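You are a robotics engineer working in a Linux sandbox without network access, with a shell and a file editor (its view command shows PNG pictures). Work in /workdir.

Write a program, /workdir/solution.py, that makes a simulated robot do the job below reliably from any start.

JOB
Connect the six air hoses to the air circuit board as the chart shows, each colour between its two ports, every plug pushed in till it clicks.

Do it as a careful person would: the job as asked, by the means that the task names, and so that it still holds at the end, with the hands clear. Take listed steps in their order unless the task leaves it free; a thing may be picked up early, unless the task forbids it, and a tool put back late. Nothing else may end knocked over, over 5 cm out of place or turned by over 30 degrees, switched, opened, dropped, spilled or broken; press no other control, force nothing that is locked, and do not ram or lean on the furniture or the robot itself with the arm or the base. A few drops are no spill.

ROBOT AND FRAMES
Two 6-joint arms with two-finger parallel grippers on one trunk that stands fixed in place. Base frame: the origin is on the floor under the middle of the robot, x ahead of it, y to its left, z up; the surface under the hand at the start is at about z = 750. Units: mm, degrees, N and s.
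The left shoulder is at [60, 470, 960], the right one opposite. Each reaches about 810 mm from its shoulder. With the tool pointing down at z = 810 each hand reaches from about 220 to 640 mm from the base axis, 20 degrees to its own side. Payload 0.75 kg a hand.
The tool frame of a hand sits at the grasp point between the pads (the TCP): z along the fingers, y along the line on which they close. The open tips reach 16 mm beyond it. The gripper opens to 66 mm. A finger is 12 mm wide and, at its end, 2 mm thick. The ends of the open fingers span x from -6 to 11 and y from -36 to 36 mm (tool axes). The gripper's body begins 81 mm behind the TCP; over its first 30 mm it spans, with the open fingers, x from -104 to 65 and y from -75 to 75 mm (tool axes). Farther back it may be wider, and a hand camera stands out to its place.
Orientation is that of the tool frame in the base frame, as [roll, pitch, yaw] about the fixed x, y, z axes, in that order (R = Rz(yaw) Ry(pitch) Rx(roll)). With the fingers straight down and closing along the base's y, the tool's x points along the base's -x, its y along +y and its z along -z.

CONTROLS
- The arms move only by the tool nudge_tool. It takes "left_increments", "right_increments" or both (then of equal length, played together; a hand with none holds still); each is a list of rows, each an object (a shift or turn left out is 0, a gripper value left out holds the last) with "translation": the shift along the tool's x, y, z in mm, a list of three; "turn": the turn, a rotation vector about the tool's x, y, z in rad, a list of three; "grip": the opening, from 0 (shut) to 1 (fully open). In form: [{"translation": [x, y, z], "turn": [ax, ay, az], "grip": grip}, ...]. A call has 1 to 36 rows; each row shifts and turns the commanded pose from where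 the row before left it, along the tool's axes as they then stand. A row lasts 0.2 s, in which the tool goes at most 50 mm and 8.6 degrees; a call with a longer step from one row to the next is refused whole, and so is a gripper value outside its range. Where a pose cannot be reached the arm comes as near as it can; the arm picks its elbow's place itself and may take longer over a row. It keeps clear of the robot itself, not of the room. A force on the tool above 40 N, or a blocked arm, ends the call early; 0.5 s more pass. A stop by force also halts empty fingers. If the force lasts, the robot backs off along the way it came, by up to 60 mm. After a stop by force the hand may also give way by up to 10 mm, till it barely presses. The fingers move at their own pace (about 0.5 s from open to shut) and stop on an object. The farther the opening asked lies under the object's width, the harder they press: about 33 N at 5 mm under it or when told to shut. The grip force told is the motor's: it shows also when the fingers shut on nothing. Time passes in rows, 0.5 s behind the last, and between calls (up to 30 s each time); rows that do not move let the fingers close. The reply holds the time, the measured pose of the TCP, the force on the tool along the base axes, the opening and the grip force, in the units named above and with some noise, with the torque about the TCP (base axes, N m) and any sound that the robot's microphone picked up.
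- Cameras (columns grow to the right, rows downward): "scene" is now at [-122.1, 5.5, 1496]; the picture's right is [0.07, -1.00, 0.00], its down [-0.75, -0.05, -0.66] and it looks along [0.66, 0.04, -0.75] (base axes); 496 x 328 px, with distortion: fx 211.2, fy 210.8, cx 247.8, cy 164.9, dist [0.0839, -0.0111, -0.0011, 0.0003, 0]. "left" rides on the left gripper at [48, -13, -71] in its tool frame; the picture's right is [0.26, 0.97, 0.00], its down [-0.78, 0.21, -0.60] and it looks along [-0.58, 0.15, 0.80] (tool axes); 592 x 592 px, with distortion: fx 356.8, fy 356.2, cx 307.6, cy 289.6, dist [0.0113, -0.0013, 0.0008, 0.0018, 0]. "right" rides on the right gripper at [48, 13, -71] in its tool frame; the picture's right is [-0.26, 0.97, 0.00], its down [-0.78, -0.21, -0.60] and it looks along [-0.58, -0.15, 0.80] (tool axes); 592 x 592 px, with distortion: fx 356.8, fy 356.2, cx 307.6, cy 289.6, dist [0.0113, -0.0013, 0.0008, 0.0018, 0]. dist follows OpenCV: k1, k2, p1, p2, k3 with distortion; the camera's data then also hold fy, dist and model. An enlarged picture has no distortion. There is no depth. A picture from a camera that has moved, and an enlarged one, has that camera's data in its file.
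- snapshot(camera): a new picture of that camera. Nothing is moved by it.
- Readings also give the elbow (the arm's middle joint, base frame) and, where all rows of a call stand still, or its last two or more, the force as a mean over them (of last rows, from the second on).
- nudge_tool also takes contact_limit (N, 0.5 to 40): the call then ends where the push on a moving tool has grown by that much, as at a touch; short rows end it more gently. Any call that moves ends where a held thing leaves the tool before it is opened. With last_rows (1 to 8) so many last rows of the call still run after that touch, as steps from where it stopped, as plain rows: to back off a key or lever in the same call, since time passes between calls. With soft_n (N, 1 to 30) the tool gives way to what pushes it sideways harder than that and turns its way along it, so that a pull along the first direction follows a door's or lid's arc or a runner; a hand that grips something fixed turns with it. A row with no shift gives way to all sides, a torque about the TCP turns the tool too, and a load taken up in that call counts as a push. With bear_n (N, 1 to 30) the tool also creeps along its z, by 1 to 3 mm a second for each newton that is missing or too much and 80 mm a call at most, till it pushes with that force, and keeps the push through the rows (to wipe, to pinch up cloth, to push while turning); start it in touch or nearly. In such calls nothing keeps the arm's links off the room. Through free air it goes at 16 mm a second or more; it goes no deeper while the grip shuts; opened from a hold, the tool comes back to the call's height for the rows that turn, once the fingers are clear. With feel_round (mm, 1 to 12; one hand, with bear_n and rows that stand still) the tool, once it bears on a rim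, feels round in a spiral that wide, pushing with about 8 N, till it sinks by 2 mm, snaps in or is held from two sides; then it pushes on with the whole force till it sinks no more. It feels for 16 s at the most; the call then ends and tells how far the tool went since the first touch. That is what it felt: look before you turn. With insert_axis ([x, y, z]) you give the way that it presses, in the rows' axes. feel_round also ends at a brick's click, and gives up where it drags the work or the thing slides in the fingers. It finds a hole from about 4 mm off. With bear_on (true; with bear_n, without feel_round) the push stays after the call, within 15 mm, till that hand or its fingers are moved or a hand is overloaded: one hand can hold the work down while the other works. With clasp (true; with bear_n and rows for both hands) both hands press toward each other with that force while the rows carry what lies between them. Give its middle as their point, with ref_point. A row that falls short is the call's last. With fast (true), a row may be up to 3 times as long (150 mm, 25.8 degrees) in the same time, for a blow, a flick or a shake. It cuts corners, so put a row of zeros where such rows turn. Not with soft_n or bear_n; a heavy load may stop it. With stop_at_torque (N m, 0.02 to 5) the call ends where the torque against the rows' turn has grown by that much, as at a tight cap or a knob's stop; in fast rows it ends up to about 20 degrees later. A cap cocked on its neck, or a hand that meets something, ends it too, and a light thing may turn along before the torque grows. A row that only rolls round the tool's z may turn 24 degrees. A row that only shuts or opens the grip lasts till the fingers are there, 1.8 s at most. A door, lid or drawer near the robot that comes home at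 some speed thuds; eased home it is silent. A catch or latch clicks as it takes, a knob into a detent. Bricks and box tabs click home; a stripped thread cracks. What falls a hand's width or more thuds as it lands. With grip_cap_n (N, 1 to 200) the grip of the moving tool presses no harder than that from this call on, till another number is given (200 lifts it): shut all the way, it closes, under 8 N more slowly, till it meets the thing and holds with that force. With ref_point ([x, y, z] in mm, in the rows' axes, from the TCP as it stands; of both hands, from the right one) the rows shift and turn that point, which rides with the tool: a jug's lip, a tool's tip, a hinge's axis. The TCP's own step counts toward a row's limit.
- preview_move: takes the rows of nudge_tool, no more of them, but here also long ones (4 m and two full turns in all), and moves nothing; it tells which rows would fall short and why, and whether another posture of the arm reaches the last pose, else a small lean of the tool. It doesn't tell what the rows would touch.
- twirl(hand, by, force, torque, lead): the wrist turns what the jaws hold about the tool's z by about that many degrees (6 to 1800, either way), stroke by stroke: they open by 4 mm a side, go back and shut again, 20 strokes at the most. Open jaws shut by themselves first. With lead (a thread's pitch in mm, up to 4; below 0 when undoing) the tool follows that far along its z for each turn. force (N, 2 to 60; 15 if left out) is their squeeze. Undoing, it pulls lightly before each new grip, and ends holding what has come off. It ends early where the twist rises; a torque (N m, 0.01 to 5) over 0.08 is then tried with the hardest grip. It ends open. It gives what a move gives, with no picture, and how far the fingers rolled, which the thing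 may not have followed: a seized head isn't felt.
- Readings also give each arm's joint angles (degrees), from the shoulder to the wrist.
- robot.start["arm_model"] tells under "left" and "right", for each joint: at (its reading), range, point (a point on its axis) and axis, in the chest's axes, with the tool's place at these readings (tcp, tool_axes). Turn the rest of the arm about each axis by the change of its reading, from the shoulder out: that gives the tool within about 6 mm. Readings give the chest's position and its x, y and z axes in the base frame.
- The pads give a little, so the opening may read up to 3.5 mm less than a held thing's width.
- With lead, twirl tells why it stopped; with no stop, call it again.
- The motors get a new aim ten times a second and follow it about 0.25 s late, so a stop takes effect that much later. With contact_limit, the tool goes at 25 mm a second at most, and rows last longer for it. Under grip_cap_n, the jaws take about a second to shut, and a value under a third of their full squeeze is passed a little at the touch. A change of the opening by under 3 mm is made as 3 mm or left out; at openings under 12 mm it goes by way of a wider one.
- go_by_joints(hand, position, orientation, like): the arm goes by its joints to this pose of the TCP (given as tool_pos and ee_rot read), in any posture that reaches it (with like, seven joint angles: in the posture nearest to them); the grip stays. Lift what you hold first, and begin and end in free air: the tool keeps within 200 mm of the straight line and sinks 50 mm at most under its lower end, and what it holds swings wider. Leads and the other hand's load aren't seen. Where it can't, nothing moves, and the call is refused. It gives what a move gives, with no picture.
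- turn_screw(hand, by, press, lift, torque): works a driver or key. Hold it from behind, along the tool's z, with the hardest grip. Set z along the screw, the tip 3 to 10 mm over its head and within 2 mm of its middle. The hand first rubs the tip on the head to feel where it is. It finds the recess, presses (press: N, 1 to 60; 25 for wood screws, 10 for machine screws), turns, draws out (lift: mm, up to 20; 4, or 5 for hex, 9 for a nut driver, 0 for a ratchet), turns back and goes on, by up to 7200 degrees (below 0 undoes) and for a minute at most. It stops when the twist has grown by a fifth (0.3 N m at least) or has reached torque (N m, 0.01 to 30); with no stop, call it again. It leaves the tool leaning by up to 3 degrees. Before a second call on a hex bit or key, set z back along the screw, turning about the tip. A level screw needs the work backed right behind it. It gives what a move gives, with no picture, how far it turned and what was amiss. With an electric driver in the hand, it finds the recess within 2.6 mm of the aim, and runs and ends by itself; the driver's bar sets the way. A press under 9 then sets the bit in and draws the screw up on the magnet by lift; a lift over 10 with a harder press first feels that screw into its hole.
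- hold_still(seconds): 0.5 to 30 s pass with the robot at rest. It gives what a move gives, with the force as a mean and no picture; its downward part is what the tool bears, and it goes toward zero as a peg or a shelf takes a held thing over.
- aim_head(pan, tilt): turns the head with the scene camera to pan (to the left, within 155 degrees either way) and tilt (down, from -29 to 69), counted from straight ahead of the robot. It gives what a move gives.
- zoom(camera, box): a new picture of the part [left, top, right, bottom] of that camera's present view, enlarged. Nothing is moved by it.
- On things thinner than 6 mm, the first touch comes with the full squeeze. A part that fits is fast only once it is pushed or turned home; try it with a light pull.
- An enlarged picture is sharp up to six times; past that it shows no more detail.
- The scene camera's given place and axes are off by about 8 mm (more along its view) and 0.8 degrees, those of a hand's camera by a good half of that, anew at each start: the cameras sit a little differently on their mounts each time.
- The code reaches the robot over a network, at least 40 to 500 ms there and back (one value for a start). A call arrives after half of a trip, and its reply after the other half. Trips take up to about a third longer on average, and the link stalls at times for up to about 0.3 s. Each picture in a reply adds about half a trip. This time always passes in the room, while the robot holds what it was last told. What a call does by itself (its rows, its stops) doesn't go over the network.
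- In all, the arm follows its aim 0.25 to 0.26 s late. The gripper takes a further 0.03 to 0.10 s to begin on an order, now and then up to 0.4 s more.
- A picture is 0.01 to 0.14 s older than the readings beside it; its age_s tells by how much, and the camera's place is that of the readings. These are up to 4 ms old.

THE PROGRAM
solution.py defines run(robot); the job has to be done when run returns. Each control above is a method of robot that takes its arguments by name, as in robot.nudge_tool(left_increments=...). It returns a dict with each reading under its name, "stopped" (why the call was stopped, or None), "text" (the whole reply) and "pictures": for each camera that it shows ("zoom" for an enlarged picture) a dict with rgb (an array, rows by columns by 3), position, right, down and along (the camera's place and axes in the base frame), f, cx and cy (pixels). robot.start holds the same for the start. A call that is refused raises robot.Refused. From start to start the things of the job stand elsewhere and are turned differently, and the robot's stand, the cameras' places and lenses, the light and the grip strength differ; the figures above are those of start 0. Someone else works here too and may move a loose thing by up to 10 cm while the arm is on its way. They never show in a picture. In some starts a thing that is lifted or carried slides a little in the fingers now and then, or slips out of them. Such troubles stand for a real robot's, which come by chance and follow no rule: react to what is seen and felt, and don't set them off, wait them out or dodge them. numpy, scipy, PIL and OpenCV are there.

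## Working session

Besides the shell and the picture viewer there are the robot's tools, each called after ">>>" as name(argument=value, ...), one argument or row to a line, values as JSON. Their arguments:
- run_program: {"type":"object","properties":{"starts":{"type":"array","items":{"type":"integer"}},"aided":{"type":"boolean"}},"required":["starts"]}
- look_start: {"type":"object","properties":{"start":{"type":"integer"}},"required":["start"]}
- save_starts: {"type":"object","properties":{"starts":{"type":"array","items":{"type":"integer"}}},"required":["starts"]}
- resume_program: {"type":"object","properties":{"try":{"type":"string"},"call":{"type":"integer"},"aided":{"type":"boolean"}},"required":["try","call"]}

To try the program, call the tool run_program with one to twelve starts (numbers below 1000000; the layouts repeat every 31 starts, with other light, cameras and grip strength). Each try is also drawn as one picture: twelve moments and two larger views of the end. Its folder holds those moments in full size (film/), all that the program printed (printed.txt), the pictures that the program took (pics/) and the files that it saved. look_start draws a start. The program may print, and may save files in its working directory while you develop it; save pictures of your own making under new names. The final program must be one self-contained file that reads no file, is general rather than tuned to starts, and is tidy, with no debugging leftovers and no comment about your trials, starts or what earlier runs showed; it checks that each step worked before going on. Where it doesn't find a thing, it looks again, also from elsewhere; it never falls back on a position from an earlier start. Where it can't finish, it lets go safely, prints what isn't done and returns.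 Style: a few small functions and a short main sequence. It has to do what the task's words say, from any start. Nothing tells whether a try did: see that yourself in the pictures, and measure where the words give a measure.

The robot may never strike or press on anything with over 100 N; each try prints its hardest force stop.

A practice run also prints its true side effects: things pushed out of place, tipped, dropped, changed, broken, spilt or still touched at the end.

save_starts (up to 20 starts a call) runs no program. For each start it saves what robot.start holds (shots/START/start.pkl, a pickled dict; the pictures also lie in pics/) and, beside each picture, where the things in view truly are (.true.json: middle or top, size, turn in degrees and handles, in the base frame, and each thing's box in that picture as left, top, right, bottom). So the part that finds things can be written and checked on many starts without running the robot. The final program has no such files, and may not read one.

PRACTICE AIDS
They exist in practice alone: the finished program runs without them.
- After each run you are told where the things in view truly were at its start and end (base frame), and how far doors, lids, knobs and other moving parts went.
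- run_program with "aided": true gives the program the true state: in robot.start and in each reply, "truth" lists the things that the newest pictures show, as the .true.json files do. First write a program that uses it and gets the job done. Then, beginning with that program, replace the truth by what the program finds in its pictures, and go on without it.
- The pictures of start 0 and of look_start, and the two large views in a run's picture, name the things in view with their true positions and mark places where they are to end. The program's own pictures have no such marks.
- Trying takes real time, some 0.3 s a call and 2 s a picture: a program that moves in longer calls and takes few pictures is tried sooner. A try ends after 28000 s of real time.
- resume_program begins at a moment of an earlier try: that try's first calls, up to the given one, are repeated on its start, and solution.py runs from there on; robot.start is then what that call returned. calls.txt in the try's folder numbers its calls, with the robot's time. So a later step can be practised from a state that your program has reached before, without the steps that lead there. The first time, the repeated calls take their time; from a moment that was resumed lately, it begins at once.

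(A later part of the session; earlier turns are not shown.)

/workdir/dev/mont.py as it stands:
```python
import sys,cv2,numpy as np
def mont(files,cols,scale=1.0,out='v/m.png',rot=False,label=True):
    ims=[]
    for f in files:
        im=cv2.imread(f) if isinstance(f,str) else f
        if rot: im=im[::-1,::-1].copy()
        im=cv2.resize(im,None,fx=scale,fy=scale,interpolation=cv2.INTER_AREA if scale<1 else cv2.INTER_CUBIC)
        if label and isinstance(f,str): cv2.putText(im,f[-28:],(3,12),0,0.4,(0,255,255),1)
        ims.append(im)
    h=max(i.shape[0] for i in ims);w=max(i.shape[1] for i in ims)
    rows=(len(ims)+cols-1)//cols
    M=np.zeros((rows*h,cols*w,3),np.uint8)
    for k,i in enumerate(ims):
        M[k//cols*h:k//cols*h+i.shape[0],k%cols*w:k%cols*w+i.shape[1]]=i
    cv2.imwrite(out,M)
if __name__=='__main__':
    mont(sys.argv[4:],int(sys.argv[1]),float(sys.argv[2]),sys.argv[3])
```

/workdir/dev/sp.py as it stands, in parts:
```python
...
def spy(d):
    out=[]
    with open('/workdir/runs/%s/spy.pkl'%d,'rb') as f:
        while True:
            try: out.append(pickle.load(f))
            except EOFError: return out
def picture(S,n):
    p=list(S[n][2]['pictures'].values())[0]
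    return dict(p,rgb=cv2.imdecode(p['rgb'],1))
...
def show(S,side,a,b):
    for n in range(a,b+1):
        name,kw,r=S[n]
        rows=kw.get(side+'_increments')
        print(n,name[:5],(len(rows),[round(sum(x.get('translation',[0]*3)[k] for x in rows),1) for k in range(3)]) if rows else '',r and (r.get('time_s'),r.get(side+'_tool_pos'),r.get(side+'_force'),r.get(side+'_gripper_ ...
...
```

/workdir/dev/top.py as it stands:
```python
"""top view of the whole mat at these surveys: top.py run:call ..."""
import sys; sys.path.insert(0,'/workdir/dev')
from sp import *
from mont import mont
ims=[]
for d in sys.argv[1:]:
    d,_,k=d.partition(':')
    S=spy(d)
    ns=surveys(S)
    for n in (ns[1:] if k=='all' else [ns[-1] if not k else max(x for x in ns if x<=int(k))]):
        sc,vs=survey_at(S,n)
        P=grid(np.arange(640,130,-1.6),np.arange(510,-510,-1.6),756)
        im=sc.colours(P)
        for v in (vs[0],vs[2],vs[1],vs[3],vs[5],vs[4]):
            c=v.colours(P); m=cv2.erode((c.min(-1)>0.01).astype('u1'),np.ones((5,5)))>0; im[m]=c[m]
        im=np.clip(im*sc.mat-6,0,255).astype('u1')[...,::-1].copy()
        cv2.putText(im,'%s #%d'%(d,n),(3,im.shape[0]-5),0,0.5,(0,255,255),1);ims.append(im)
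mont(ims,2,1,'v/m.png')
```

>>> run_program(
  starts=[82,84,85,88,89,90,83,69,70,71,73,80],
  aided=true,
)

```text
start 82: the program ran to its end; ended at 684 s after 623 calls; force stops 0; side effects: green hose a on the floor; green hose b on the floor; picture: runs/046_start82/film.png
truly, at the start (base frame, mm): green air hose middle [377.0, 45.0, 753.0]; green hose plug middle [351.0, 163.0, 756.0], turned 39.0 degrees; green hose plug middle [402.0, -74.0, 756.0], turned -177.0 degrees; orange air hose middle [265.0, -114.0, 753.0]; orange hose plug middle [283.0, 5.0, 756.0], turned -19.0 degrees; orange hose plug middle [246.0, -234.0, 756.0], turned 175.0 degrees; red air hose middle [332.0, -32.0, 753.0]; red hose plug middle [317.0, 123.0, 756.0], turned -178.0 degrees; red hose plug middle [347.0, -187.0, 756.0], turned 162.0 degrees; black air hose middle [391.0, 201.0, 754.0]; black hose plug middle [424.0, 318.0, 756.0], turned -14.0 degrees; black hose plug middle [355.0, 86.0, 756.0], turned -110.0 degrees; blue air hose middle [426.0, 27.0, 753.0]; blue hose plug middle [446.0, 207.0, 756.0], turned 173.0 degrees; blue hose plug middle [406.0, -153.0, 756.0], turned 172.0 degrees; yellow air hose middle [504.0, 146.0, 753.0]
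truly, at the end (base frame, mm): green air hose middle [122.0, 389.0, 6.0]; green hose plug middle [234.0, 393.0, 6.0], turned -72.0 degrees; orange air hose middle [478.0, -198.0, 788.0]; orange hose plug middle [546.0, -169.0, 792.0], turned -131.0 degrees; orange hose plug middle [547.0, -224.0, 792.0], turned -74.0 degrees; red air hose middle [467.0, -201.0, 783.0]; red hose plug middle [547.0, -128.0, 792.0], turned -93.0 degrees; red hose plug middle [547.0, -266.0, 792.0], turned 55.0 degrees; black air hose middle [480.0, 212.0, 787.0]; black hose plug middle [547.0, 246.0, 792.0], turned -77.0 degrees; blue air hose middle [462.0, 8.0, 779.0]; yellow air hose middle [472.0, 101.0, 780.0]; red sample lipstick middle [368.0, -439.0, 789.0], turned -90.0 degrees; green sample lipstick middle [340.0, -495.0, 789.0], turned -90.0 degrees; purple sample lipstick middle [424.0, -439.0, 789.0], turned -90.0 degrees; yellow sample lipstick middle [396.0, -495.0, 789.0], turned -90.0 degrees
Not done: no plug has clicked in OUT, X

start 84: the program ran to its end; ended at 802 s after 697 calls; force stops 1, the hardest at 40 N; side effects: none; picture: runs/046_start84/film.png
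truly, at the start (base frame, mm): green air hose middle [248.0, 295.0, 753.0]; green hose plug middle [260.0, 415.0, 756.0], turned -180.0 degrees; green hose plug middle [235.0, 175.0, 756.0], turned -126.0 degrees; orange air hose middle [227.0, -111.0, 756.0]; orange hose plug middle [244.0, 9.0, 756.0], turned -9.0 degrees; orange hose plug middle [205.0, -230.0, 756.0], turned 171.0 degrees; red air hose middle [272.0, -79.0, 753.0]; red hose plug middle [249.0, 75.0, 756.0], turned -177.0 degrees; red hose plug middle [295.0, -234.0, 756.0], turned 167.0 degrees; black air hose middle [301.0, 136.0, 753.0]; black hose plug middle [260.0, 250.0, 756.0], turned -154.0 degrees; black hose plug middle [342.0, 22.0, 756.0], turned -100.0 degrees; blue air hose middle [483.0, -40.0, 753.0]; blue hose plug middle [479.0, 141.0, 756.0], turned -180.0 degrees; blue hose plug middle [487.0, -221.0, 756.0], turned 180.0 degrees; yellow air hose middle [414.0, 46.0, 753.0]
truly, at the end (base frame, mm): green air hose middle [431.0, 26.0, 786.0]; green hose plug middle [497.0, 61.0, 792.0], turned -101.0 degrees; green hose plug middle [497.0, 6.0, 792.0], turned 80.0 degrees; orange air hose middle [430.0, -153.0, 786.0]; orange hose plug middle [497.0, -119.0, 792.0], turned 141.0 degrees; orange hose plug middle [497.0, -174.0, 792.0], turned -88.0 degrees; red air hose middle [418.0, -151.0, 782.0]; red hose plug middle [497.0, -77.0, 792.0], turned -89.0 degrees; red hose plug middle [497.0, -216.0, 792.0], turned -67.0 degrees; black air hose middle [431.0, 261.0, 783.0]; black hose plug middle [497.0, 296.0, 792.0], turned -110.0 degrees; black hose plug middle [497.0, 241.0, 792.0], turned -109.0 degrees; blue air hose middle [412.0, 60.0, 777.0]; blue hose plug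 middle [497.0, 158.0, 792.0], turned 78.0 degrees; blue hose plug middle [497.0, -36.0, 792.0], turned -89.0 degrees; yellow air hose middle [423.0, 152.0, 796.0]
All six hoses are connected.

start 85: the program ran to its end; ended at 985 s after 729 calls; force stops 0; side effects: none; picture: runs/046_start85/film.png
truly, at the start (base frame, mm): green air hose middle [300.0, 127.0, 753.0]; green hose plug middle [331.0, 244.0, 756.0], turned 171.0 degrees; green hose plug middle [268.0, 10.0, 756.0], turned -135.0 degrees; orange air hose middle [276.0, -192.0, 753.0]; orange hose plug middle [247.0, -75.0, 756.0], turned 3.0 degrees; orange hose plug middle [305.0, -310.0, 756.0], turned -162.0 degrees; red air hose middle [442.0, -227.0, 753.0]; red hose plug middle [380.0, -84.0, 756.0], turned -160.0 degrees; red hose plug middle [503.0, -370.0, 756.0], turned -180.0 degrees; black air hose middle [421.0, 198.0, 753.0]; black hose plug middle [469.0, 309.0, 756.0], turned 163.0 degrees; black hose plug middle [372.0, 88.0, 756.0], turned -144.0 degrees; blue air hose middle [532.0, -132.0, 753.0]; blue hose plug middle [510.0, 47.0, 756.0], turned -81.0 degrees; blue hose plug middle [544.0, -312.0, 756.0], turned 149.0 degrees; yellow air hose middle [521.0, -7.0, 753.0]
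truly, at the end (base frame, mm): green air hose middle [479.0, -71.0, 791.0]; green hose plug middle [547.0, -39.0, 792.0], turned -88.0 degrees; green hose plug middle [547.0, -94.0, 792.0], turned -89.0 degrees; orange air hose middle [479.0, -248.0, 787.0]; orange hose plug middle [547.0, -219.0, 792.0], turned -101.0 degrees; orange hose plug middle [546.0, -274.0, 792.0], turned 98.0 degrees; red air hose middle [468.0, -251.0, 783.0]; red hose plug middle [547.0, -177.0, 792.0], turned -92.0 degrees; red hose plug middle [547.0, -316.0, 792.0], turned -140.0 degrees; black air hose middle [480.0, 163.0, 786.0]; black hose plug middle [547.0, 196.0, 792.0], turned 71.0 degrees; black hose plug middle [547.0, 142.0, 792.0], turned 32.0 degrees; blue air hose middle [471.0, -15.0, 786.0]; blue hose plug middle [547.0, 57.0, 792.0], turned -69.0 degrees; blue hose plug middle [546.0, -135.0, 792.0], turned -91.0 degrees; yellow air hose middle [473.0, 49.0, 779.0]
All six hoses are connected.

start 88: the program ran to its end; ended at 1194 s after 817 calls; force stops 1, the hardest at 40 N; side effects: none; picture: runs/046_start88/film.png
truly, at the start (base frame, mm): green air hose middle [297.0, 183.0, 753.0]; green hose plug middle [278.0, 302.0, 756.0], turned -165.0 degrees; green hose plug middle [314.0, 63.0, 756.0], turned -94.0 degrees; orange air hose middle [291.0, -236.0, 754.0]; orange hose plug middle [272.0, -116.0, 756.0], turned -81.0 degrees; orange hose plug middle [298.0, -356.0, 756.0], turned 175.0 degrees; red air hose middle [307.0, -101.0, 753.0]; red hose plug middle [352.0, 48.0, 756.0], turned 153.0 degrees; red hose plug middle [261.0, -250.0, 756.0], turned 102.0 degrees; black air hose middle [361.0, 90.0, 753.0];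 black hose plug middle [406.0, 203.0, 756.0], turned 162.0 degrees; black hose plug middle [316.0, -22.0, 756.0], turned -28.0 degrees; blue air hose middle [388.0, -44.0, 753.0]; blue hose plug middle [358.0, 134.0, 756.0], turned -82.0 degrees; blue hose plug middle [418.0, -222.0, 756.0], turned 165.0 degrees; yellow air hose middle [525.0, 66.0, 753.0]
truly, at the end (base frame, mm): green air hose middle [479.0, -70.0, 786.0]; green hose plug middle [547.0, -39.0, 792.0], turned -89.0 degrees; green hose plug middle [547.0, -94.0, 792.0], turned -89.0 degrees; orange air hose middle [479.0, -249.0, 787.0]; orange hose plug middle [547.0, -220.0, 792.0], turned -85.0 degrees; orange hose plug middle [547.0, -274.0, 792.0], turned 3.0 degrees; red air hose middle [468.0, -251.0, 783.0]; red hose plug middle [547.0, -178.0, 792.0], turned -91.0 degrees; red hose plug middle [547.0, -316.0, 792.0], turned -81.0 degrees; black air hose middle [480.0, 163.0, 788.0]; blue air hose middle [462.0, -43.0, 777.0]; blue hose plug middle [547.0, 58.0, 792.0], turned -91.0 degrees; blue hose plug middle [547.0, -136.0, 792.0], turned 58.0 degrees; yellow air hose middle [472.0, 49.0, 779.0]; yellow hose plug middle [547.0, 99.0, 792.0], turned 17.0 degrees; yellow hose plug middle [547.0, 3.0, 792.0], turned -89.0 degrees
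All six hoses are connected.

start 89: the program ran to its end; ended at 847 s after 715 calls; force stops 1, the hardest at 40 N; side effects: none; picture: runs/046_start89/film.png
truly, at the start (base frame, mm): green air hose middle [272.0, 182.0, 753.0]; green hose plug middle [280.0, 302.0, 756.0], turned -178.0 degrees; green hose plug middle [263.0, 61.0, 756.0], turned -124.0 degrees; orange air hose middle [223.0, -174.0, 753.0]; orange hose plug middle [216.0, -53.0, 756.0], turned -8.0 degrees; orange hose plug middle [229.0, -295.0, 756.0], turned -173.0 degrees; red air hose middle [289.0, -107.0, 753.0]; red hose plug middle [301.0, 49.0, 756.0], turned 172.0 degrees; red hose plug middle [277.0, -262.0, 756.0], turned 152.0 degrees; black air hose middle [339.0, 96.0, 753.0]; black hose plug middle [356.0, 216.0, 756.0], turned 178.0 degrees; black hose plug middle [322.0, -24.0, 756.0], turned -128.0 degrees; blue air hose middle [434.0, -168.0, 753.0]; blue hose plug middle [476.0, 8.0, 756.0], turned 166.0 degrees; blue hose plug middle [392.0, -344.0, 756.0], turned 165.0 degrees; yellow air hose middle [444.0, 11.0, 753.0]
truly, at the end (base frame, mm): green air hose middle [432.0, -75.0, 782.0]; green hose plug middle [497.0, -39.0, 792.0], turned -90.0 degrees; green hose plug middle [497.0, -94.0, 793.0], turned 87.0 degrees; orange air hose middle [429.0, -248.0, 787.0]; orange hose plug middle [497.0, -220.0, 792.0], turned -142.0 degrees; orange hose plug middle [497.0, -274.0, 792.0], turned -99.0 degrees; red air hose middle [418.0, -250.0, 781.0]; red hose plug middle [497.0, -178.0, 792.0], turned -91.0 degrees; red hose plug middle [497.0, -316.0, 792.0], turned 119.0 degrees; black air hose middle [430.0, 163.0, 786.0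]; black hose plug middle [497.0, 196.0, 792.0], turned -116.0 degrees; black hose plug middle [497.0, 142.0, 792.0], turned -3.0 degrees; blue air hose middle [412.0, -43.0, 777.0]; blue hose plug middle [497.0, 57.0, 792.0], turned -89.0 degrees; blue hose plug middle [497.0, -136.0, 792.0], turned 32.0 degrees; yellow air hose middle [422.0, 50.0, 778.0]
All six hoses are connected.

start 90: the program ran to its end; ended at 1843 s after 1388 calls; force stops 4, the hardest at 44 N; side effects: none; picture: runs/046_start90/film.png
truly, at the start (base frame, mm): green air hose middle [243.0, 253.0, 753.0]; green hose plug middle [200.0, 366.0, 756.0], turned -153.0 degrees; green hose plug middle [285.0, 139.0, 756.0], turned -100.0 degrees; orange hose plug middle [217.0, -49.0, 756.0], turned -16.0 degrees; red air hose middle [310.0, -155.0, 753.0]; red hose plug middle [293.0, 0.0, 756.0], turned -177.0 degrees; red hose plug middle [327.0, -310.0, 756.0], turned 163.0 degrees; black air hose middle [345.0, 150.0, 753.0]; black hose plug middle [335.0, 271.0, 756.0], turned -169.0 degrees; black hose plug middle [354.0, 30.0, 756.0], turned -116.0 degrees; blue air hose middle [480.0, -7.0, 753.0]; blue hose plug middle [489.0, 174.0, 756.0], turned 176.0 degrees; blue hose plug middle [471.0, -188.0, 756.0], turned 176.0 degrees; yellow air hose middle [408.0, 147.0, 753.0]; yellow hose plug middle [393.0, 287.0, 756.0], turned 9.0 degrees; yellow hose plug middle [422.0, 7.0, 756.0], turned -174.0 degrees
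truly, at the end (base frame, mm): green air hose middle [429.0, -16.0, 790.0]; orange air hose middle [429.0, -202.0, 786.0]; orange hose plug middle [497.0, -169.0, 792.0], turned -106.0 degrees; orange hose plug middle [497.0, -224.0, 792.0], turned -90.0 degrees; red air hose middle [418.0, -200.0, 782.0]; red hose plug middle [497.0, -127.0, 792.0], turned -95.0 degrees; red hose plug middle [497.0, -266.0, 792.0], turned -91.0 degrees; black air hose middle [438.0, 199.0, 801.0]; black hose plug middle [497.0, 246.0, 792.0], turned 91.0 degrees; black hose plug middle [497.0, 192.0, 792.0], turned 90.0 degrees; blue air hose middle [423.0, 38.0, 786.0]; blue hose plug middle [496.0, 108.0, 792.0], turned -109.0 degrees; yellow air hose middle [427.0, 115.0, 798.0]; yellow hose plug middle [497.0, 53.0, 792.0], turned -91.0 degrees; yellow hose plug middle [497.0, 149.0, 792.0], turned -90.0 degrees; red sample lipstick middle [318.0, -439.0, 789.0], turned -90.0 degrees
All six hoses are connected.

start 83: the program ran to its end; ended at 896 s after 726 calls; force stops 1, the hardest at 40 N; side effects: none; picture: runs/046_start83/film.png
truly, at the start (base frame, mm): green air hose middle [253.0, 142.0, 753.0]; green hose plug middle [252.0, 263.0, 756.0], turned -173.0 degrees; green hose plug middle [253.0, 21.0, 756.0], turned -120.0 degrees; orange air hose middle [330.0, -212.0, 753.0]; orange hose plug middle [367.0, -97.0, 756.0], turned -28.0 degrees; orange hose plug middle [293.0, -327.0, 756.0], turned 166.0 degrees; red air hose middle [294.0, -151.0, 753.0]; red hose plug middle [342.0, -3.0, 756.0], turned 159.0 degrees; red hose plug middle [246.0, -299.0, 756.0], turned 139.0 degrees; black air hose middle [486.0, 197.0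, 753.0]; black hose plug middle [454.0, 314.0, 756.0], turned -158.0 degrees; black hose plug middle [517.0, 80.0, 756.0], turned -105.0 degrees; blue air hose middle [439.0, -137.0, 753.0]; blue hose plug middle [422.0, 42.0, 756.0], turned -169.0 degrees; blue hose plug middle [440.0, -318.0, 756.0], turned 180.0 degrees; yellow air hose middle [458.0, 9.0, 753.0]
truly, at the end (base frame, mm): green air hose middle [479.0, -67.0, 786.0]; green hose plug middle [547.0, -94.0, 792.0], turned 81.0 degrees; orange air hose middle [478.0, -249.0, 787.0]; orange hose plug middle [546.0, -219.0, 792.0], turned -94.0 degrees; orange hose plug middle [547.0, -274.0, 792.0], turned -110.0 degrees; red air hose middle [468.0, -251.0, 781.0]; red hose plug middle [547.0, -178.0, 792.0], turned -87.0 degrees; red hose plug middle [547.0, -316.0, 792.0], turned -92.0 degrees; black air hose middle [481.0, 166.0, 780.0]; black hose plug middle [547.0, 196.0, 792.0], turned -85.0 degrees; black hose plug middle [547.0, 141.0, 792.0], turned -89.0 degrees; blue air hose middle [462.0, -44.0, 777.0]; blue hose plug middle [547.0, 57.0, 792.0], turned -90.0 degrees; blue hose plug middle [547.0, -136.0, 792.0], turned 79.0 degrees; yellow air hose middle [535.0, 50.0, 804.0]; yellow hose plug middle [547.0, 99.0, 792.0], turned -90.0 degrees
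All six hoses are connected.

start 69: the program ran to its end; ended at 806 s after 716 calls; force stops 1, the hardest at 40 N; side effects: none; picture: runs/046_start69/film.png
truly, at the start (base frame, mm): green air hose middle [261.0, 236.0, 753.0]; green hose plug middle [211.0, 346.0, 756.0], turned -150.0 degrees; green hose plug middle [310.0, 125.0, 756.0], turned -96.0 degrees; orange air hose middle [302.0, -141.0, 753.0]; orange hose plug middle [279.0, -22.0, 756.0], turned 10.0 degrees; orange hose plug middle [327.0, -259.0, 756.0], turned -168.0 degrees; red air hose middle [262.0, -27.0, 753.0]; red hose plug middle [254.0, 129.0, 756.0], turned 174.0 degrees; red hose plug middle [272.0, -182.0, 756.0], turned 170.0 degrees; black air hose middle [415.0, 227.0, 753.0]; black hose plug middle [419.0, 348.0, 756.0], turned -175.0 degrees; black hose plug middle [410.0, 107.0, 756.0], turned -122.0 degrees; blue air hose middle [444.0, -143.0, 753.0]; blue hose plug middle [439.0, 38.0, 756.0], turned -179.0 degrees; blue hose plug middle [450.0, -324.0, 756.0], turned -180.0 degrees; yellow air hose middle [468.0, 91.0, 753.0]
truly, at the end (base frame, mm): green air hose middle [429.0, -16.0, 787.0]; green hose plug middle [497.0, -43.0, 792.0], turned 89.0 degrees; orange air hose middle [429.0, -199.0, 787.0]; orange hose plug middle [497.0, -170.0, 792.0], turned -106.0 degrees; orange hose plug middle [497.0, -224.0, 792.0], turned -96.0 degrees; red air hose middle [418.0, -201.0, 783.0]; red hose plug middle [496.0, -128.0, 793.0], turned -108.0 degrees; red hose plug middle [497.0, -266.0, 792.0], turned 95.0 degrees; black air hose middle [430.0, 213.0, 787.0]; blue air hose middle [412.0, 7.0, 777.0]; blue hose plug middle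 [497.0, 107.0, 792.0], turned -91.0 degrees; blue hose plug middle [497.0, -86.0, 792.0], turned 99.0 degrees; yellow air hose middle [422.0, 99.0, 779.0]; yellow hose plug middle [497.0, 53.0, 792.0], turned -89.0 degrees; red sample lipstick middle [318.0, -439.0, 789.0], turned -90.0 degrees; purple sample lipstick middle [374.0, -439.0, 789.0], turned -90.0 degrees
All six hoses are connected.

start 70: the program ran to its end; ended at 803 s after 729 calls; force stops 1, the hardest at 40 N; side effects: none; picture: runs/046_start70/film.png
truly, at the start (base frame, mm): green air hose middle [379.0, 318.0, 753.0]; green hose plug middle [440.0, 422.0, 756.0], turned 156.0 degrees; green hose plug middle [317.0, 214.0, 756.0], turned -150.0 degrees; orange air hose middle [293.0, -55.0, 755.0]; orange hose plug middle [310.0, 64.0, 756.0], turned -114.0 degrees; orange hose plug middle [259.0, -171.0, 756.0], turned 179.0 degrees; red air hose middle [286.0, -20.0, 753.0]; red hose plug middle [248.0, 131.0, 756.0], turned 173.0 degrees; red hose plug middle [329.0, -170.0, 756.0], turned 162.0 degrees; black air hose middle [515.0, 252.0, 753.0]; black hose plug middle [522.0, 373.0, 756.0], turned -177.0 degrees; black hose plug middle [508.0, 132.0, 756.0], turned -123.0 degrees; blue air hose middle [474.0, -73.0, 753.0]; blue hose plug middle [423.0, 101.0, 756.0], turned -70.0 degrees; blue hose plug middle [523.0, -247.0, 756.0], turned -166.0 degrees; yellow air hose middle [436.0, 75.0, 753.0]
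truly, at the end (base frame, mm): green air hose middle [485.0, 28.0, 779.0]; green hose plug middle [547.0, 61.0, 792.0], turned -90.0 degrees; green hose plug middle [547.0, 6.0, 792.0], turned 88.0 degrees; orange air hose middle [478.0, -149.0, 786.0]; orange hose plug middle [547.0, -120.0, 792.0], turned -98.0 degrees; orange hose plug middle [546.0, -174.0, 792.0], turned -94.0 degrees; red air hose middle [468.0, -151.0, 784.0]; red hose plug middle [547.0, -216.0, 792.0], turned -31.0 degrees; black air hose middle [479.0, 264.0, 788.0]; black hose plug middle [547.0, 296.0, 792.0], turned 77.0 degrees; black hose plug middle [547.0, 242.0, 792.0], turned -90.0 degrees; blue air hose middle [463.0, 61.0, 774.0]; blue hose plug middle [547.0, 157.0, 792.0], turned -88.0 degrees; yellow air hose middle [472.0, 146.0, 785.0]; yellow hose plug middle [547.0, 199.0, 792.0], turned -91.0 degrees; yellow hose plug middle [547.0, 103.0, 792.0], turned -90.0 degrees
All six hoses are connected.

start 71: the program ran to its end; ended at 796 s after 713 calls; force stops 0; side effects: none; picture: runs/046_start71/film.png
truly, at the start (base frame, mm): green air hose middle [244.0, 295.0, 753.0]; green hose plug middle [221.0, 414.0, 756.0], turned -163.0 degrees; green hose plug middle [266.0, 176.0, 756.0], turned -109.0 degrees; orange air hose middle [230.0, -77.0, 753.0]; orange hose plug middle [238.0, 44.0, 756.0], turned -15.0 degrees; orange hose plug middle [221.0, -197.0, 756.0], turned 180.0 degrees; red air hose middle [290.0, 13.0, 753.0]; red hose plug middle [308.0, 168.0, 756.0], turned 170.0 degrees; red hose plug middle [271.0, -142.0, 756.0], turned 135.0 degrees; black air hose middle [332.0, 206.0, 753.0]; black hose plug middle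 [323.0, 326.0, 756.0], turned -169.0 degrees; black hose plug middle [340.0, 85.0, 756.0], turned -117.0 degrees; blue air hose middle [389.0, -55.0, 753.0]; blue hose plug middle [371.0, 125.0, 756.0], turned -175.0 degrees; blue hose plug middle [407.0, -235.0, 756.0], turned -176.0 degrees; yellow air hose middle [464.0, 160.0, 753.0]
truly, at the end (base frame, mm): green air hose middle [429.0, 41.0, 792.0]; green hose plug middle [497.0, 61.0, 793.0], turned -90.0 degrees; green hose plug middle [497.0, 7.0, 792.0], turned -91.0 degrees; orange air hose middle [429.0, -148.0, 787.0]; orange hose plug middle [497.0, -119.0, 792.0], turned 68.0 degrees; orange hose plug middle [497.0, -174.0, 792.0], turned -75.0 degrees; red air hose middle [418.0, -151.0, 783.0]; red hose plug middle [497.0, -78.0, 792.0], turned -90.0 degrees; red hose plug middle [497.0, -216.0, 792.0], turned -79.0 degrees; black air hose middle [430.0, 263.0, 786.0]; black hose plug middle [497.0, 296.0, 792.0], turned 90.0 degrees; black hose plug middle [497.0, 241.0, 792.0], turned 46.0 degrees; blue air hose middle [412.0, 58.0, 779.0]; blue hose plug middle [497.0, 158.0, 792.0], turned -91.0 degrees; blue hose plug middle [497.0, -36.0, 792.0], turned 20.0 degrees; yellow air hose middle [422.0, 149.0, 780.0]
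All six hoses are connected.

start 73: the program ran to its end; ended at 729 s after 671 calls; force stops 3, the hardest at 40 N; side effects: none; picture: runs/046_start73/film.png
truly, at the start (base frame, mm): green air hose middle [258.0, 131.0, 753.0]; green hose plug middle [260.0, 252.0, 756.0], turned -174.0 degrees; green hose plug middle [256.0, 10.0, 756.0], turned -121.0 degrees; orange air hose middle [214.0, -211.0, 753.0]; orange hose plug middle [217.0, -332.0, 756.0], turned -174.0 degrees; red air hose middle [295.0, -161.0, 753.0]; red hose plug middle [291.0, -5.0, 756.0], turned 178.0 degrees; red hose plug middle [298.0, -317.0, 756.0], turned 158.0 degrees; black air hose middle [362.0, 115.0, 753.0]; black hose plug middle [394.0, 232.0, 756.0], turned 171.0 degrees; black hose plug middle [329.0, -1.0, 756.0], turned -135.0 degrees; blue air hose middle [413.0, -174.0, 753.0]; blue hose plug middle [368.0, 2.0, 756.0], turned -166.0 degrees; blue hose plug middle [457.0, -349.0, 756.0], turned -167.0 degrees; yellow air hose middle [442.0, -65.0, 753.0]; yellow hose plug middle [420.0, 74.0, 756.0], turned 11.0 degrees
truly, at the end (base frame, mm): green air hose middle [429.0, -117.0, 787.0]; green hose plug middle [497.0, -89.0, 792.0], turned -148.0 degrees; green hose plug middle [497.0, -144.0, 792.0], turned -91.0 degrees; orange air hose middle [429.0, -298.0, 786.0]; orange hose plug middle [497.0, -269.0, 792.0], turned -95.0 degrees; orange hose plug middle [497.0, -324.0, 792.0], turned -104.0 degrees; red air hose middle [418.0, -300.0, 782.0]; red hose plug middle [497.0, -227.0, 792.0], turned 88.0 degrees; red hose plug middle [497.0, -366.0, 792.0], turned -48.0 degrees; black air hose middle [430.0, 113.0, 788.0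]; black hose plug middle [497.0, 146.0, 792.0], turned -156.0 degrees; black hose plug middle [497.0, 91.0, 792.0], turned -77.0 degrees; blue air hose middle [412.0, -92.0, 776.0]; blue hose plug middle [497.0, 7.0, 792.0], turned -87.0 degrees; blue hose plug middle [497.0, -186.0, 792.0], turned 151.0 degrees; yellow air hose middle [421.0, 0.0, 782.0]
All six hoses are connected.

start 80: the program ran to its end; ended at 1026 s after 726 calls; force stops 1, the hardest at 40 N; side effects: none; picture: runs/046_start80/film.png
truly, at the start (base frame, mm): green air hose middle [252.0, 137.0, 753.0]; green hose plug middle [279.0, 255.0, 756.0], turned 173.0 degrees; green hose plug middle [224.0, 19.0, 756.0], turned -133.0 degrees; orange air hose middle [253.0, -144.0, 753.0]; orange hose plug middle [265.0, -23.0, 756.0], turned -17.0 degrees; orange hose plug middle [238.0, -264.0, 756.0], turned 178.0 degrees; red air hose middle [312.0, -71.0, 753.0]; red hose plug middle [284.0, 82.0, 756.0], turned -173.0 degrees; red hose plug middle [339.0, -225.0, 756.0], turned 152.0 degrees; black air hose middle [327.0, 45.0, 753.0]; black hose plug middle [330.0, 166.0, 756.0], turned -175.0 degrees; black hose plug middle [324.0, -75.0, 756.0], turned -122.0 degrees; blue air hose middle [484.0, -32.0, 753.0]; blue hose plug middle [475.0, 148.0, 756.0], turned -178.0 degrees; blue hose plug middle [493.0, -213.0, 756.0], turned -179.0 degrees; yellow air hose middle [412.0, -6.0, 753.0]
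truly, at the end (base frame, mm): green air hose middle [432.0, -75.0, 782.0]; green hose plug middle [497.0, -39.0, 792.0], turned -91.0 degrees; green hose plug middle [497.0, -93.0, 792.0], turned 88.0 degrees; orange air hose middle [429.0, -248.0, 787.0]; orange hose plug middle [497.0, -220.0, 792.0], turned -116.0 degrees; orange hose plug middle [497.0, -274.0, 792.0], turned -92.0 degrees; red air hose middle [418.0, -250.0, 782.0]; red hose plug middle [497.0, -178.0, 792.0], turned -93.0 degrees; red hose plug middle [497.0, -316.0, 792.0], turned 89.0 degrees; black air hose middle [429.0, 169.0, 792.0]; black hose plug middle [497.0, 196.0, 792.0], turned 114.0 degrees; black hose plug middle [497.0, 141.0, 792.0], turned 106.0 degrees; blue air hose middle [412.0, -34.0, 777.0]; blue hose plug middle [497.0, 57.0, 792.0], turned 102.0 degrees; blue hose plug middle [497.0, -136.0, 792.0], turned -90.0 degrees; yellow air hose middle [421.0, 48.0, 784.0]
All six hoses are connected.
```

```bash
cd /workdir; for d in runs/046*; do echo $d $(grep -c ^STEP $d/notes.txt) steps, pops $(grep -c "heard: pop" $d/notes.txt), thud $(grep -c "heard:.*thud" $d/notes.txt), lift $(grep -c LIFT $d/notes.txt), search $(grep -c " search" $d/notes.txt) $(grep STRUCK $d/notes.txt | awk '{printf "%s %s %.1f %.1f %s; ", $1,$3,$4,$5,$6}'); done; for s in 82 90; do echo == $s; grep -E "^STEP|pop|thud|STRUCK|LIFT|STOP" runs/046_start$s/notes.txt | sed 's/seated.*//; s/t=[0-9]* //; s/(left hand).*limit//; s/(right hand).*limit//' | cut -c1-92; done; python3 dev/top.py 046_start82:all; python3 - <<'EOF'
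import cv2
im=cv2.imread('/workdir/v/m.png');print(im.shape);cv2.imwrite('/workdir/v/m.png',im[:319*4])
EOF
```

```text
runs/046_start69 13 steps, pops 0, thud 0, lift 0, search 0
runs/046_start70 13 steps, pops 0, thud 1, lift 0, search 0
runs/046_start71 13 steps, pops 1, thud 0, lift 0, search 0 #665 UP 14.9 13.3 False;
runs/046_start73 12 steps, pops 0, thud 0, lift 0, search 0
runs/046_start80 12 steps, pops 0, thud 0, lift 0, search 0
runs/046_start82 11 steps, pops 0, thud 1, lift 0, search 1
runs/046_start83 14 steps, pops 0, thud 0, lift 0, search 0
runs/046_start84 12 steps, pops 0, thud 0, lift 0, search 0
runs/046_start85 14 steps, pops 0, thud 0, lift 0, search 0
runs/046_start88 15 steps, pops 0, thud 0, lift 0, search 0
runs/046_start89 13 steps, pops 1, thud 0, lift 0, search 0 #669 IN 14.3 12.7 False;
runs/046_start90 33 steps, pops 4, thud 1, lift 0, search 4 #334 P 12.8 9.9 False; #490 2 14.1 0.0 True; #490 IN 14.4 0.0 True; #1301 1 14.1 11.7 False; #1344 3 12.8 10.7 False;
== 82
STEP #40 yellow 2 left cost 4.1 [496.4 300. ] 90 tilt 25 roll 0  0  
STEP #92 yellow IN left cost 1.6 [510.2  -7.3] -32 tilt 35 roll 0  0  
STEP #142 black G left cost 1.1 [424.1 330.2] 72 tilt 25 roll 0  0  
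STEP #192 black 1 left cost 4.0 [362.6 145.9] -94 tilt 25 roll 0  0  
STEP #215 black 1 left cost 0.0 [342.1 161.9] -130 tilt 25 roll 0  0  
  #216 heard: thud, thud, thud, thud
STEP #278 blue P right cost 7.3 [ 404.4 -138.6] -94 tilt 25 roll 0  0  
STEP #328 blue 3 left cost 0.9 [414.7  94.9] 36 tilt 25 roll 0  0  
STEP #378 red DOWN right cost 3.8 [ 345.5 -172.9] -84 tilt 25 roll 0  0  
STEP #432 red A right cost 1.7 [315.1 -86.1] 111 tilt 25 roll 0  0  
STEP #484 orange UP right cost 5.3 [ 244.5 -218.9] -99 tilt 25 roll -10  0  
STEP #536 orange B right cost 1.5 [ 325.5 -129.3] 146 tilt 25 roll 0  0  
== 90
STEP #40 blue P right cost 8.9 [ 459.7 -176.5] -90 tilt 25 roll 10  0  
STEP #96 blue 3 left cost 2.6 [382.7  41.4] 27 tilt 25 roll 0  0  
STEP #155 yellow 2 left cost 5.2 [351.1 289.2] 92 tilt 25 roll 0  0  
STEP #205 yellow IN left cost 4.6 [359.6  37.5] -64 tilt 15 roll 0  0  
STEP #228 yellow IN left cost 9.2 [359.8  33. ] -68 tilt 25 roll -10  0  
STEP #253 yellow IN left cost 11.2 [361.8  31.9] -68 tilt 35 roll 0 SKEW 0  
  #272 heard: thud
  #272 STOP left ['stopped in row 5  at 44 N (the readings are from after the stop); the com
STEP #281 yellow IN left cost 2.0 [324.    8.5] -96 tilt 25 roll 0  0  
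  #334 STRUCK P 12.84375 9.875 False
STEP #334 blue P right cost 0.9 [483.6 -75.2] -1 tilt 25 roll 0  0 INPORT 
  #343 heard: pop
STEP #377 black G left cost 2.3 [351.2 275.6] 99 tilt 25 roll 0  0  
STEP #454 black 1 left cost 3.8 [387.4  87.8] -75 tilt 25 roll 0  0  
  #476 STOP left ['stopped in row 13  at 40 N (the readings are from after the stop); the co
  #478 heard: pop, pop
  #490 STRUCK 2 14.09374999999983 None True
  #490 STRUCK IN 14.40624999999983 None True
STEP #490 black 1 left cost 2.7 [339.2 178.5] -75 tilt 15 roll 0  0  
STEP #549 black 1 left cost 1.6 [337.  224.6] -99 tilt 25 roll 0  0  
STEP #608 black 1 left cost 1.1 [316.5 232.4] -98 tilt 25 roll 0  0  
  #623 STOP left ['stopped in row 1  at 40 N (the readings are from after the stop); the com
STEP #669 black 1 left cost 6.3 [344.3 170.3] -77 tilt 35 roll -10  0  
STEP #721 red DOWN right cost 2.4 [ 315.3 -297.4] -84 tilt 25 roll 0  0  
  #735 STOP right ['stopped in row 1  at 40 N (the readings are from after the stop); the co
STEP #775 red A right cost 1.5 [290.2 -69.9] 94 tilt 25 roll 0  0  
STEP #827 yellow IN left cost 7.7 [364.9 110.6] -165 tilt 25 roll 0  0  
STEP #842 yellow 2 left cost 10.7 [397.8 186.7] -38 tilt 25 roll -20  0  
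STEP #868 yellow IN left cost 11.0 [384.9 167.9] -55 tilt 15 roll 0  0  
STEP #919 yellow 2 left cost 4.9 [409.4 119.6] -84 tilt 35 roll 0  0  
STEP #934 yellow 2 left cost 7.6 [410.  123.6] -80 tilt 15 roll 0  0  
STEP #949 yellow 2 left cost 6.3 [406.9 151.5] -106 tilt 15 roll 0 SKEW 0  
STEP #964 yellow 2 left cost 1.5 [414.1 166.5] 87 tilt 25 roll 0  0  
STEP #979 yellow 2 left cost 7.0 [414.1 166.5] 87 tilt 15 roll 0  0  
STEP #994 yellow 2 left cost 9.2 [414.1 166.5] 87 tilt 35 roll 0 SKEW 0  
STEP #1020 yellow 2 left cost 9.9 [464.8 166.5] -84 tilt 25 roll 0 SKEW 0  
STEP #1041 yellow 2 left cost 8.4 [464.1 167.3] -75 tilt 15 roll 10  0  
STEP #1091 green X left cost 9.8 [278.4 150.5] -69 tilt 35 roll -10  -10  
STEP #1147 green OUT right cost 2.4 [317.3 107.3] 115 tilt 35 roll 0  10  
STEP #1199 orange B right cost 11.4 [209.4 -37.9] 83 tilt 15 roll 10  0  
STEP #1251 orange UP right cost 5.5 [ 270.9 -246.9] -146 tilt 15 roll -20  0  
  #1301 STRUCK 1 14.093749999999773 11.74999999999983 False
STEP #1301 black 1 left cost 0.4 [489.3 200.8] -1 tilt 25 roll 0  0 INPORT 
  #1310 heard: pop
  #1344 STRUCK 3 12.84374999999983 10.656250000000057 False
STEP #1344 blue 3 left cost 0.9 [487.  116.8] -1 tilt 25 roll 0  0 INPORT 
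  #1354 heard: pop
(1914, 1276, 3)
```

View /workdir/v/m.png

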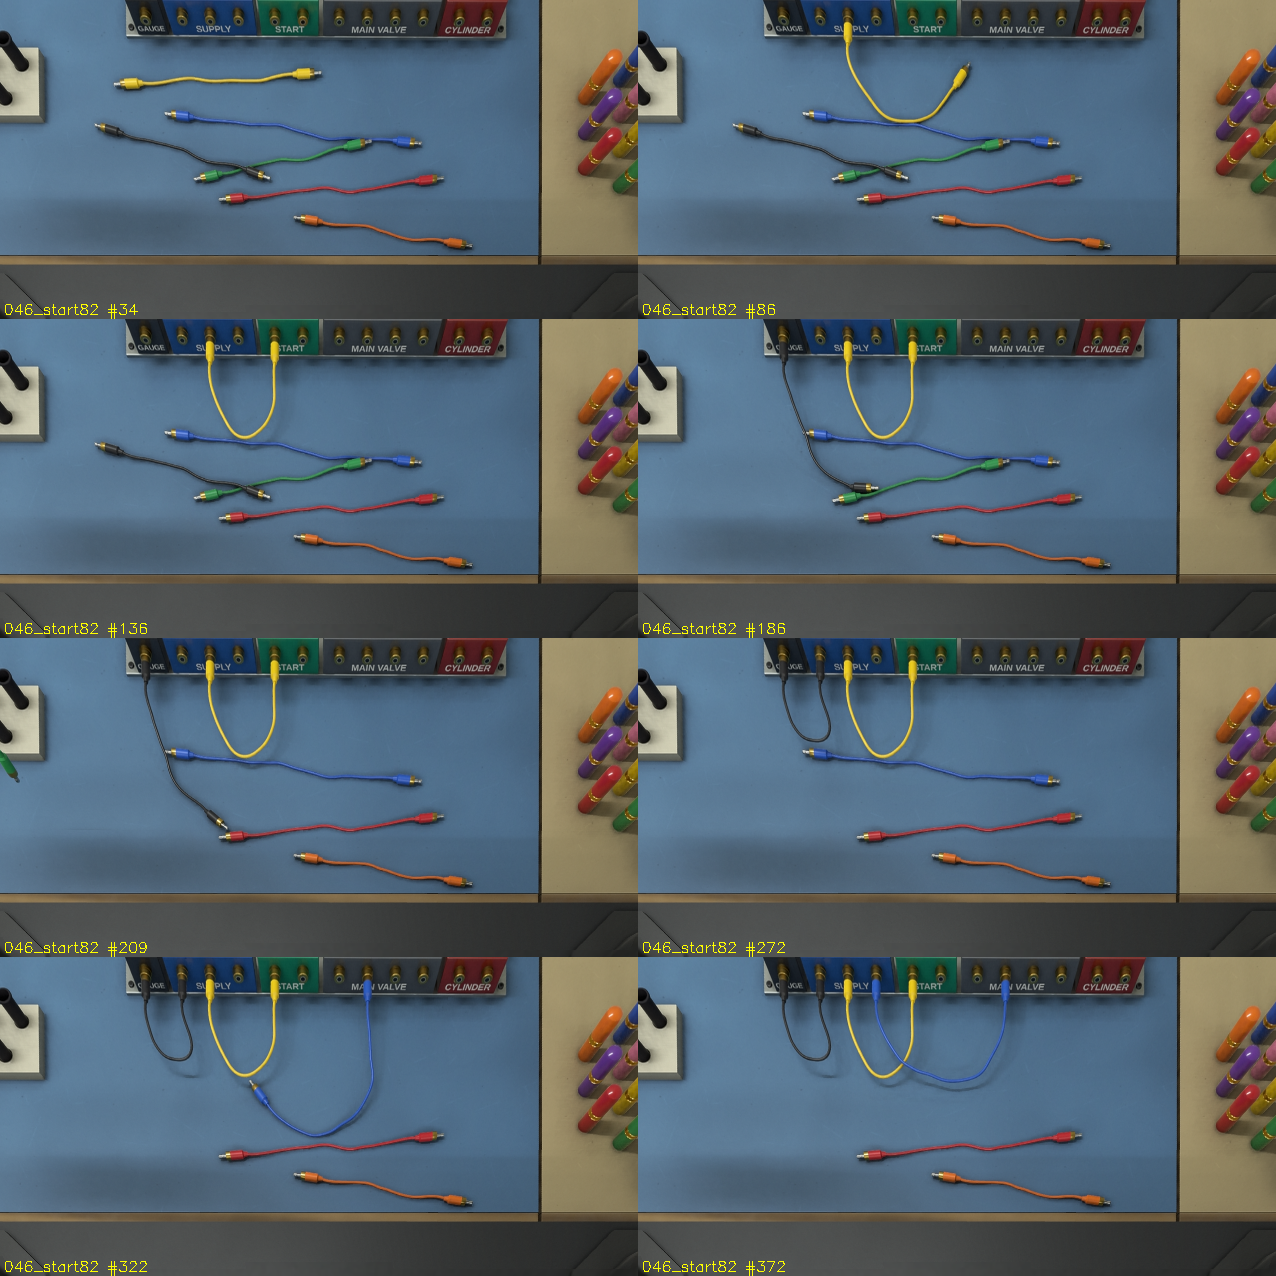

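```bash
cd /workdir && sed -n '/STEP #192/,/STEP #278/p' runs/046_start82/notes.txt | cut -c1-150 | head -12; python3 - <<'EOF'
import sys; sys.path.insert(0,'/workdir/dev')
from sp import *
S=spy('046_start82'); show(S,'left',196,216)
sc=picture(S,209)['rgb'][...,::-1]
a=cv2.resize(sc[20:200,0:230],None,fx=3.3,fy=3.3,interpolation=cv2.INTER_CUBIC)
b=picture(S,195)['rgb'][...,::-1]
cv2.imwrite('v/m.png',np.hstack([a[:592],b]))
EOF
```

```text
STEP #192 t=212 black 1 left cost 4.0 [362.6 145.9] -94 tilt 25 roll 0  0  seated 3 failed 0
  #195 look (array([-1.1,  0.9, -0. ]), 37)
  #203 down 2 [3.4 3.7 8.9] [2.1, -3.4, 11.3]
  #215 waits {'orange': 61, 'red': 50, 'green': 3, 'blue': 34, 'black': 0}
STEP #215 t=243 black 1 left cost 0.0 [342.1 161.9] -130 tilt 25 roll 0  0  seated 3 failed 1
  #216 heard: thud, thud, thud, thud
  #218 look (array([ 0.2, -0.9, -1.5]), 28)
  #227 down -2 [-0.1  0.1  2.4] [-8.5, 7.9, 12.0]
  #229 width 10.9
  #234 cal left 2 1.1 1.0 True
  #235 held [-0.6 -0.2  0.6 -0.7 -0.3] 0.9 0.78
  #248 enter [-4.  -0.6 -0.2] [-1.5  0.1 -0.5] [-1.2  0.1 -1. ]
196 nudge (1, [5.8, 1.6, 3.5]) (228.3, [354.1, 138.1, 804.8], [0.9, -1.5, 3.5], 0.0) []
197 nudge (1, [3.0, 0.6, 8.3]) (229.1, [354.0, 138.3, 795.8], [2.0, -2.6, 4.2], 0.0) []
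198 nudge (1, [-2.2, 6.1, 4.0]) (230.0, [356.1, 137.8, 789.1], [-5.6, 6.0, 3.3], 0.0) []
199 nudge (1, [0, 0, 0]) (230.9, [356.7, 136.7, 789.8], [-5.5, 2.7, 3.8], 24.0) []
200 nudge (3, [7.1, -9.4, 10.2]) (232.1, [354.2, 138.6, 779.9], [1.7, -1.8, 4.0], 24.0) []
201 nudge (2, [0.6, 1.4, 6.3]) (233.1, [353.5, 138.8, 772.5], [-2.8, 2.3, 4.4], 24.0) []
202 nudge (2, [0.3, 2.0, 4.7]) (234.1, [355.2, 135.4, 771.2], [-3.6, 2.5, 8.7], 24.1) []
203 nudge (3, [6.1, -3.7, 4.7]) (235.2, [356.2, 134.4, 769.6], [2.1, -3.4, 11.3], 23.7) []
204 nudge (1, [0, 0, 0]) (236.0, [355.9, 134.6, 768.8], [-0.5, -2.7, 12.7], 24.1) []
205 nudge (2, [-9.6, 6.7, -41.0]) (237.0, [355.9, 148.0, 786.7], [6.9, -6.2, -6.9], 24.0) []
206 nudge (3, [-31.2, 10.6, -73.6]) (238.1, [360.2, 149.8, 862.7], [0.1, 0.8, -6.9], 24.0) []
207 nudge (18, [154.9, 86.4, -275.3]) (242.3, [332.0, 392.0, 1104.9], [0.2, -1.5, -5.7], 24.0) []
208 go_by  (243.1, [331.8, 392.9, 1105.7], [0.9, -0.6, -1.4], 24.0) []
209 snaps  (None, None, None, None) []
210 zoom  (None, None, None, None) []
211 zoom  (None, None, None, None) []
212 zoom  (None, None, None, None) []
213 zoom  (None, None, None, None) []
214 zoom  (None, None, None, None) []
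215 zoom  (None, None, None, None) []
216 nudge (24, [-161.4, -44.8, 233.9]) (258.4, [344.3, 156.4, 888.5], [-6.9, 7.1, 0.2], 24.0) ['heard: thud, thud, thud, thud']
```

View /workdir/v/m.png

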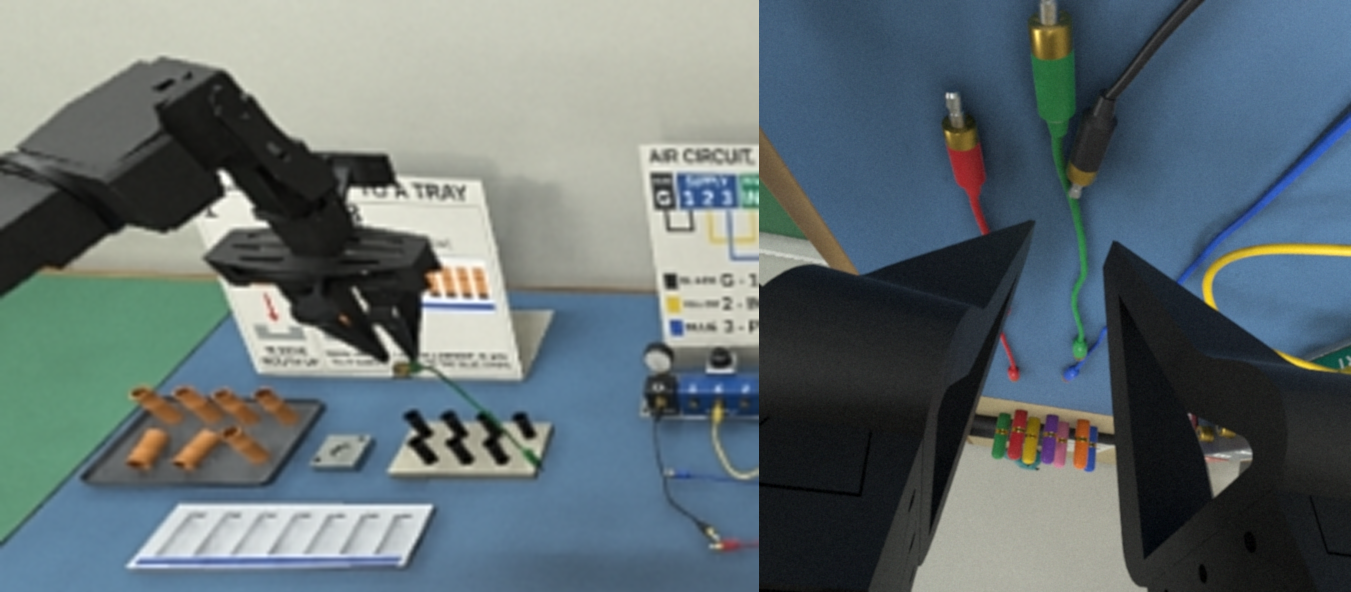

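```bash
cd /workdir && for r in 045_start41 046_start70 046_start90; do echo $r; grep -B7 -A2 "thud" runs/$r/notes.txt | grep -v waits | cut -c1-130; done; cat > solution.py <<'EOF'
def run(robot):
    def go(**row):
        r = robot.nudge_tool(left_increments=[row])
        print(row, r["left_tool_pos"], r["left_gripper_width"], r["left_force"], [l for l in r["text"].split("\n") if l.startswith(("heard", "stopped"))])
        robot.snapshot(camera="left")
    go()
    go(translation=[-9.6, 6.7, -41])
    go(translation=[-10, 0, -24])
    go(grip=0)
    go(grip=1)
    go(translation=[-20, 0, -45])
    go(grip=0)
    go(grip=0.36)
EOF
```

```text
045_start41
  #228 heard: snap
  #230 push 16:3.4,1.7 True pull -0.1
STEP #244 t=308 yellow 2 left cost 7.2 [441.8 254.8] 87 tilt 25 roll -10  0  seated 4 failed 0
  #247 look (array([0.8, 4.1, 1.5]), 39)
  #256 down -2 [ 0.4 -4.7  5.4] [-5.5, 3.9, 16.1]
  #258 width 11.5
  #261 heard: thud
  #261 STOP left ['stopped in row 4 (left hand): the held thing left the tool; the commanded pose is now the measured one']
046_start70
  #75 heard: snap
  #78 push 16:2.2,0.8 18:4.2,0.8 True pull -0.2
STEP #92 t=100 black 1 left cost 0.5 [433.5 150.3] -67 tilt 25 roll 0  0  seated 1 failed 0
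  #95 look (array([ 1.1, -0.9, -1.5]), 48)
  #104 down -2 [0.2 0.1 1. ] [-2.4, 2.4, 10.6]
  #106 width 12.1
  #107 heard: thud
STEP #121 t=143 black 1 left cost 1.4 [437.4 122.2] -84 tilt 25 roll 0  0  seated 1 failed 1
046_start90
  #239 down 2 [2.6 2.2 9.5] [-4.9, 9.1, 10.6]
  #241 width 8.0
STEP #253 t=303 yellow IN left cost 11.2 [361.8  31.9] -68 tilt 35 roll 0 SKEW 0  seated 3 failed 2
  #256 look (array([-2.8, -1.5, -1.5]), 39)
  #266 down -6 [1.2 1.4 0.3] [-1.1, 6.0, 14.2]
  #268 width 22.5
  #272 heard: thud
  #272 STOP left ['stopped in row 5 (left hand): the force on the tool passed its limit at 44 N (the readings are from after the s
```

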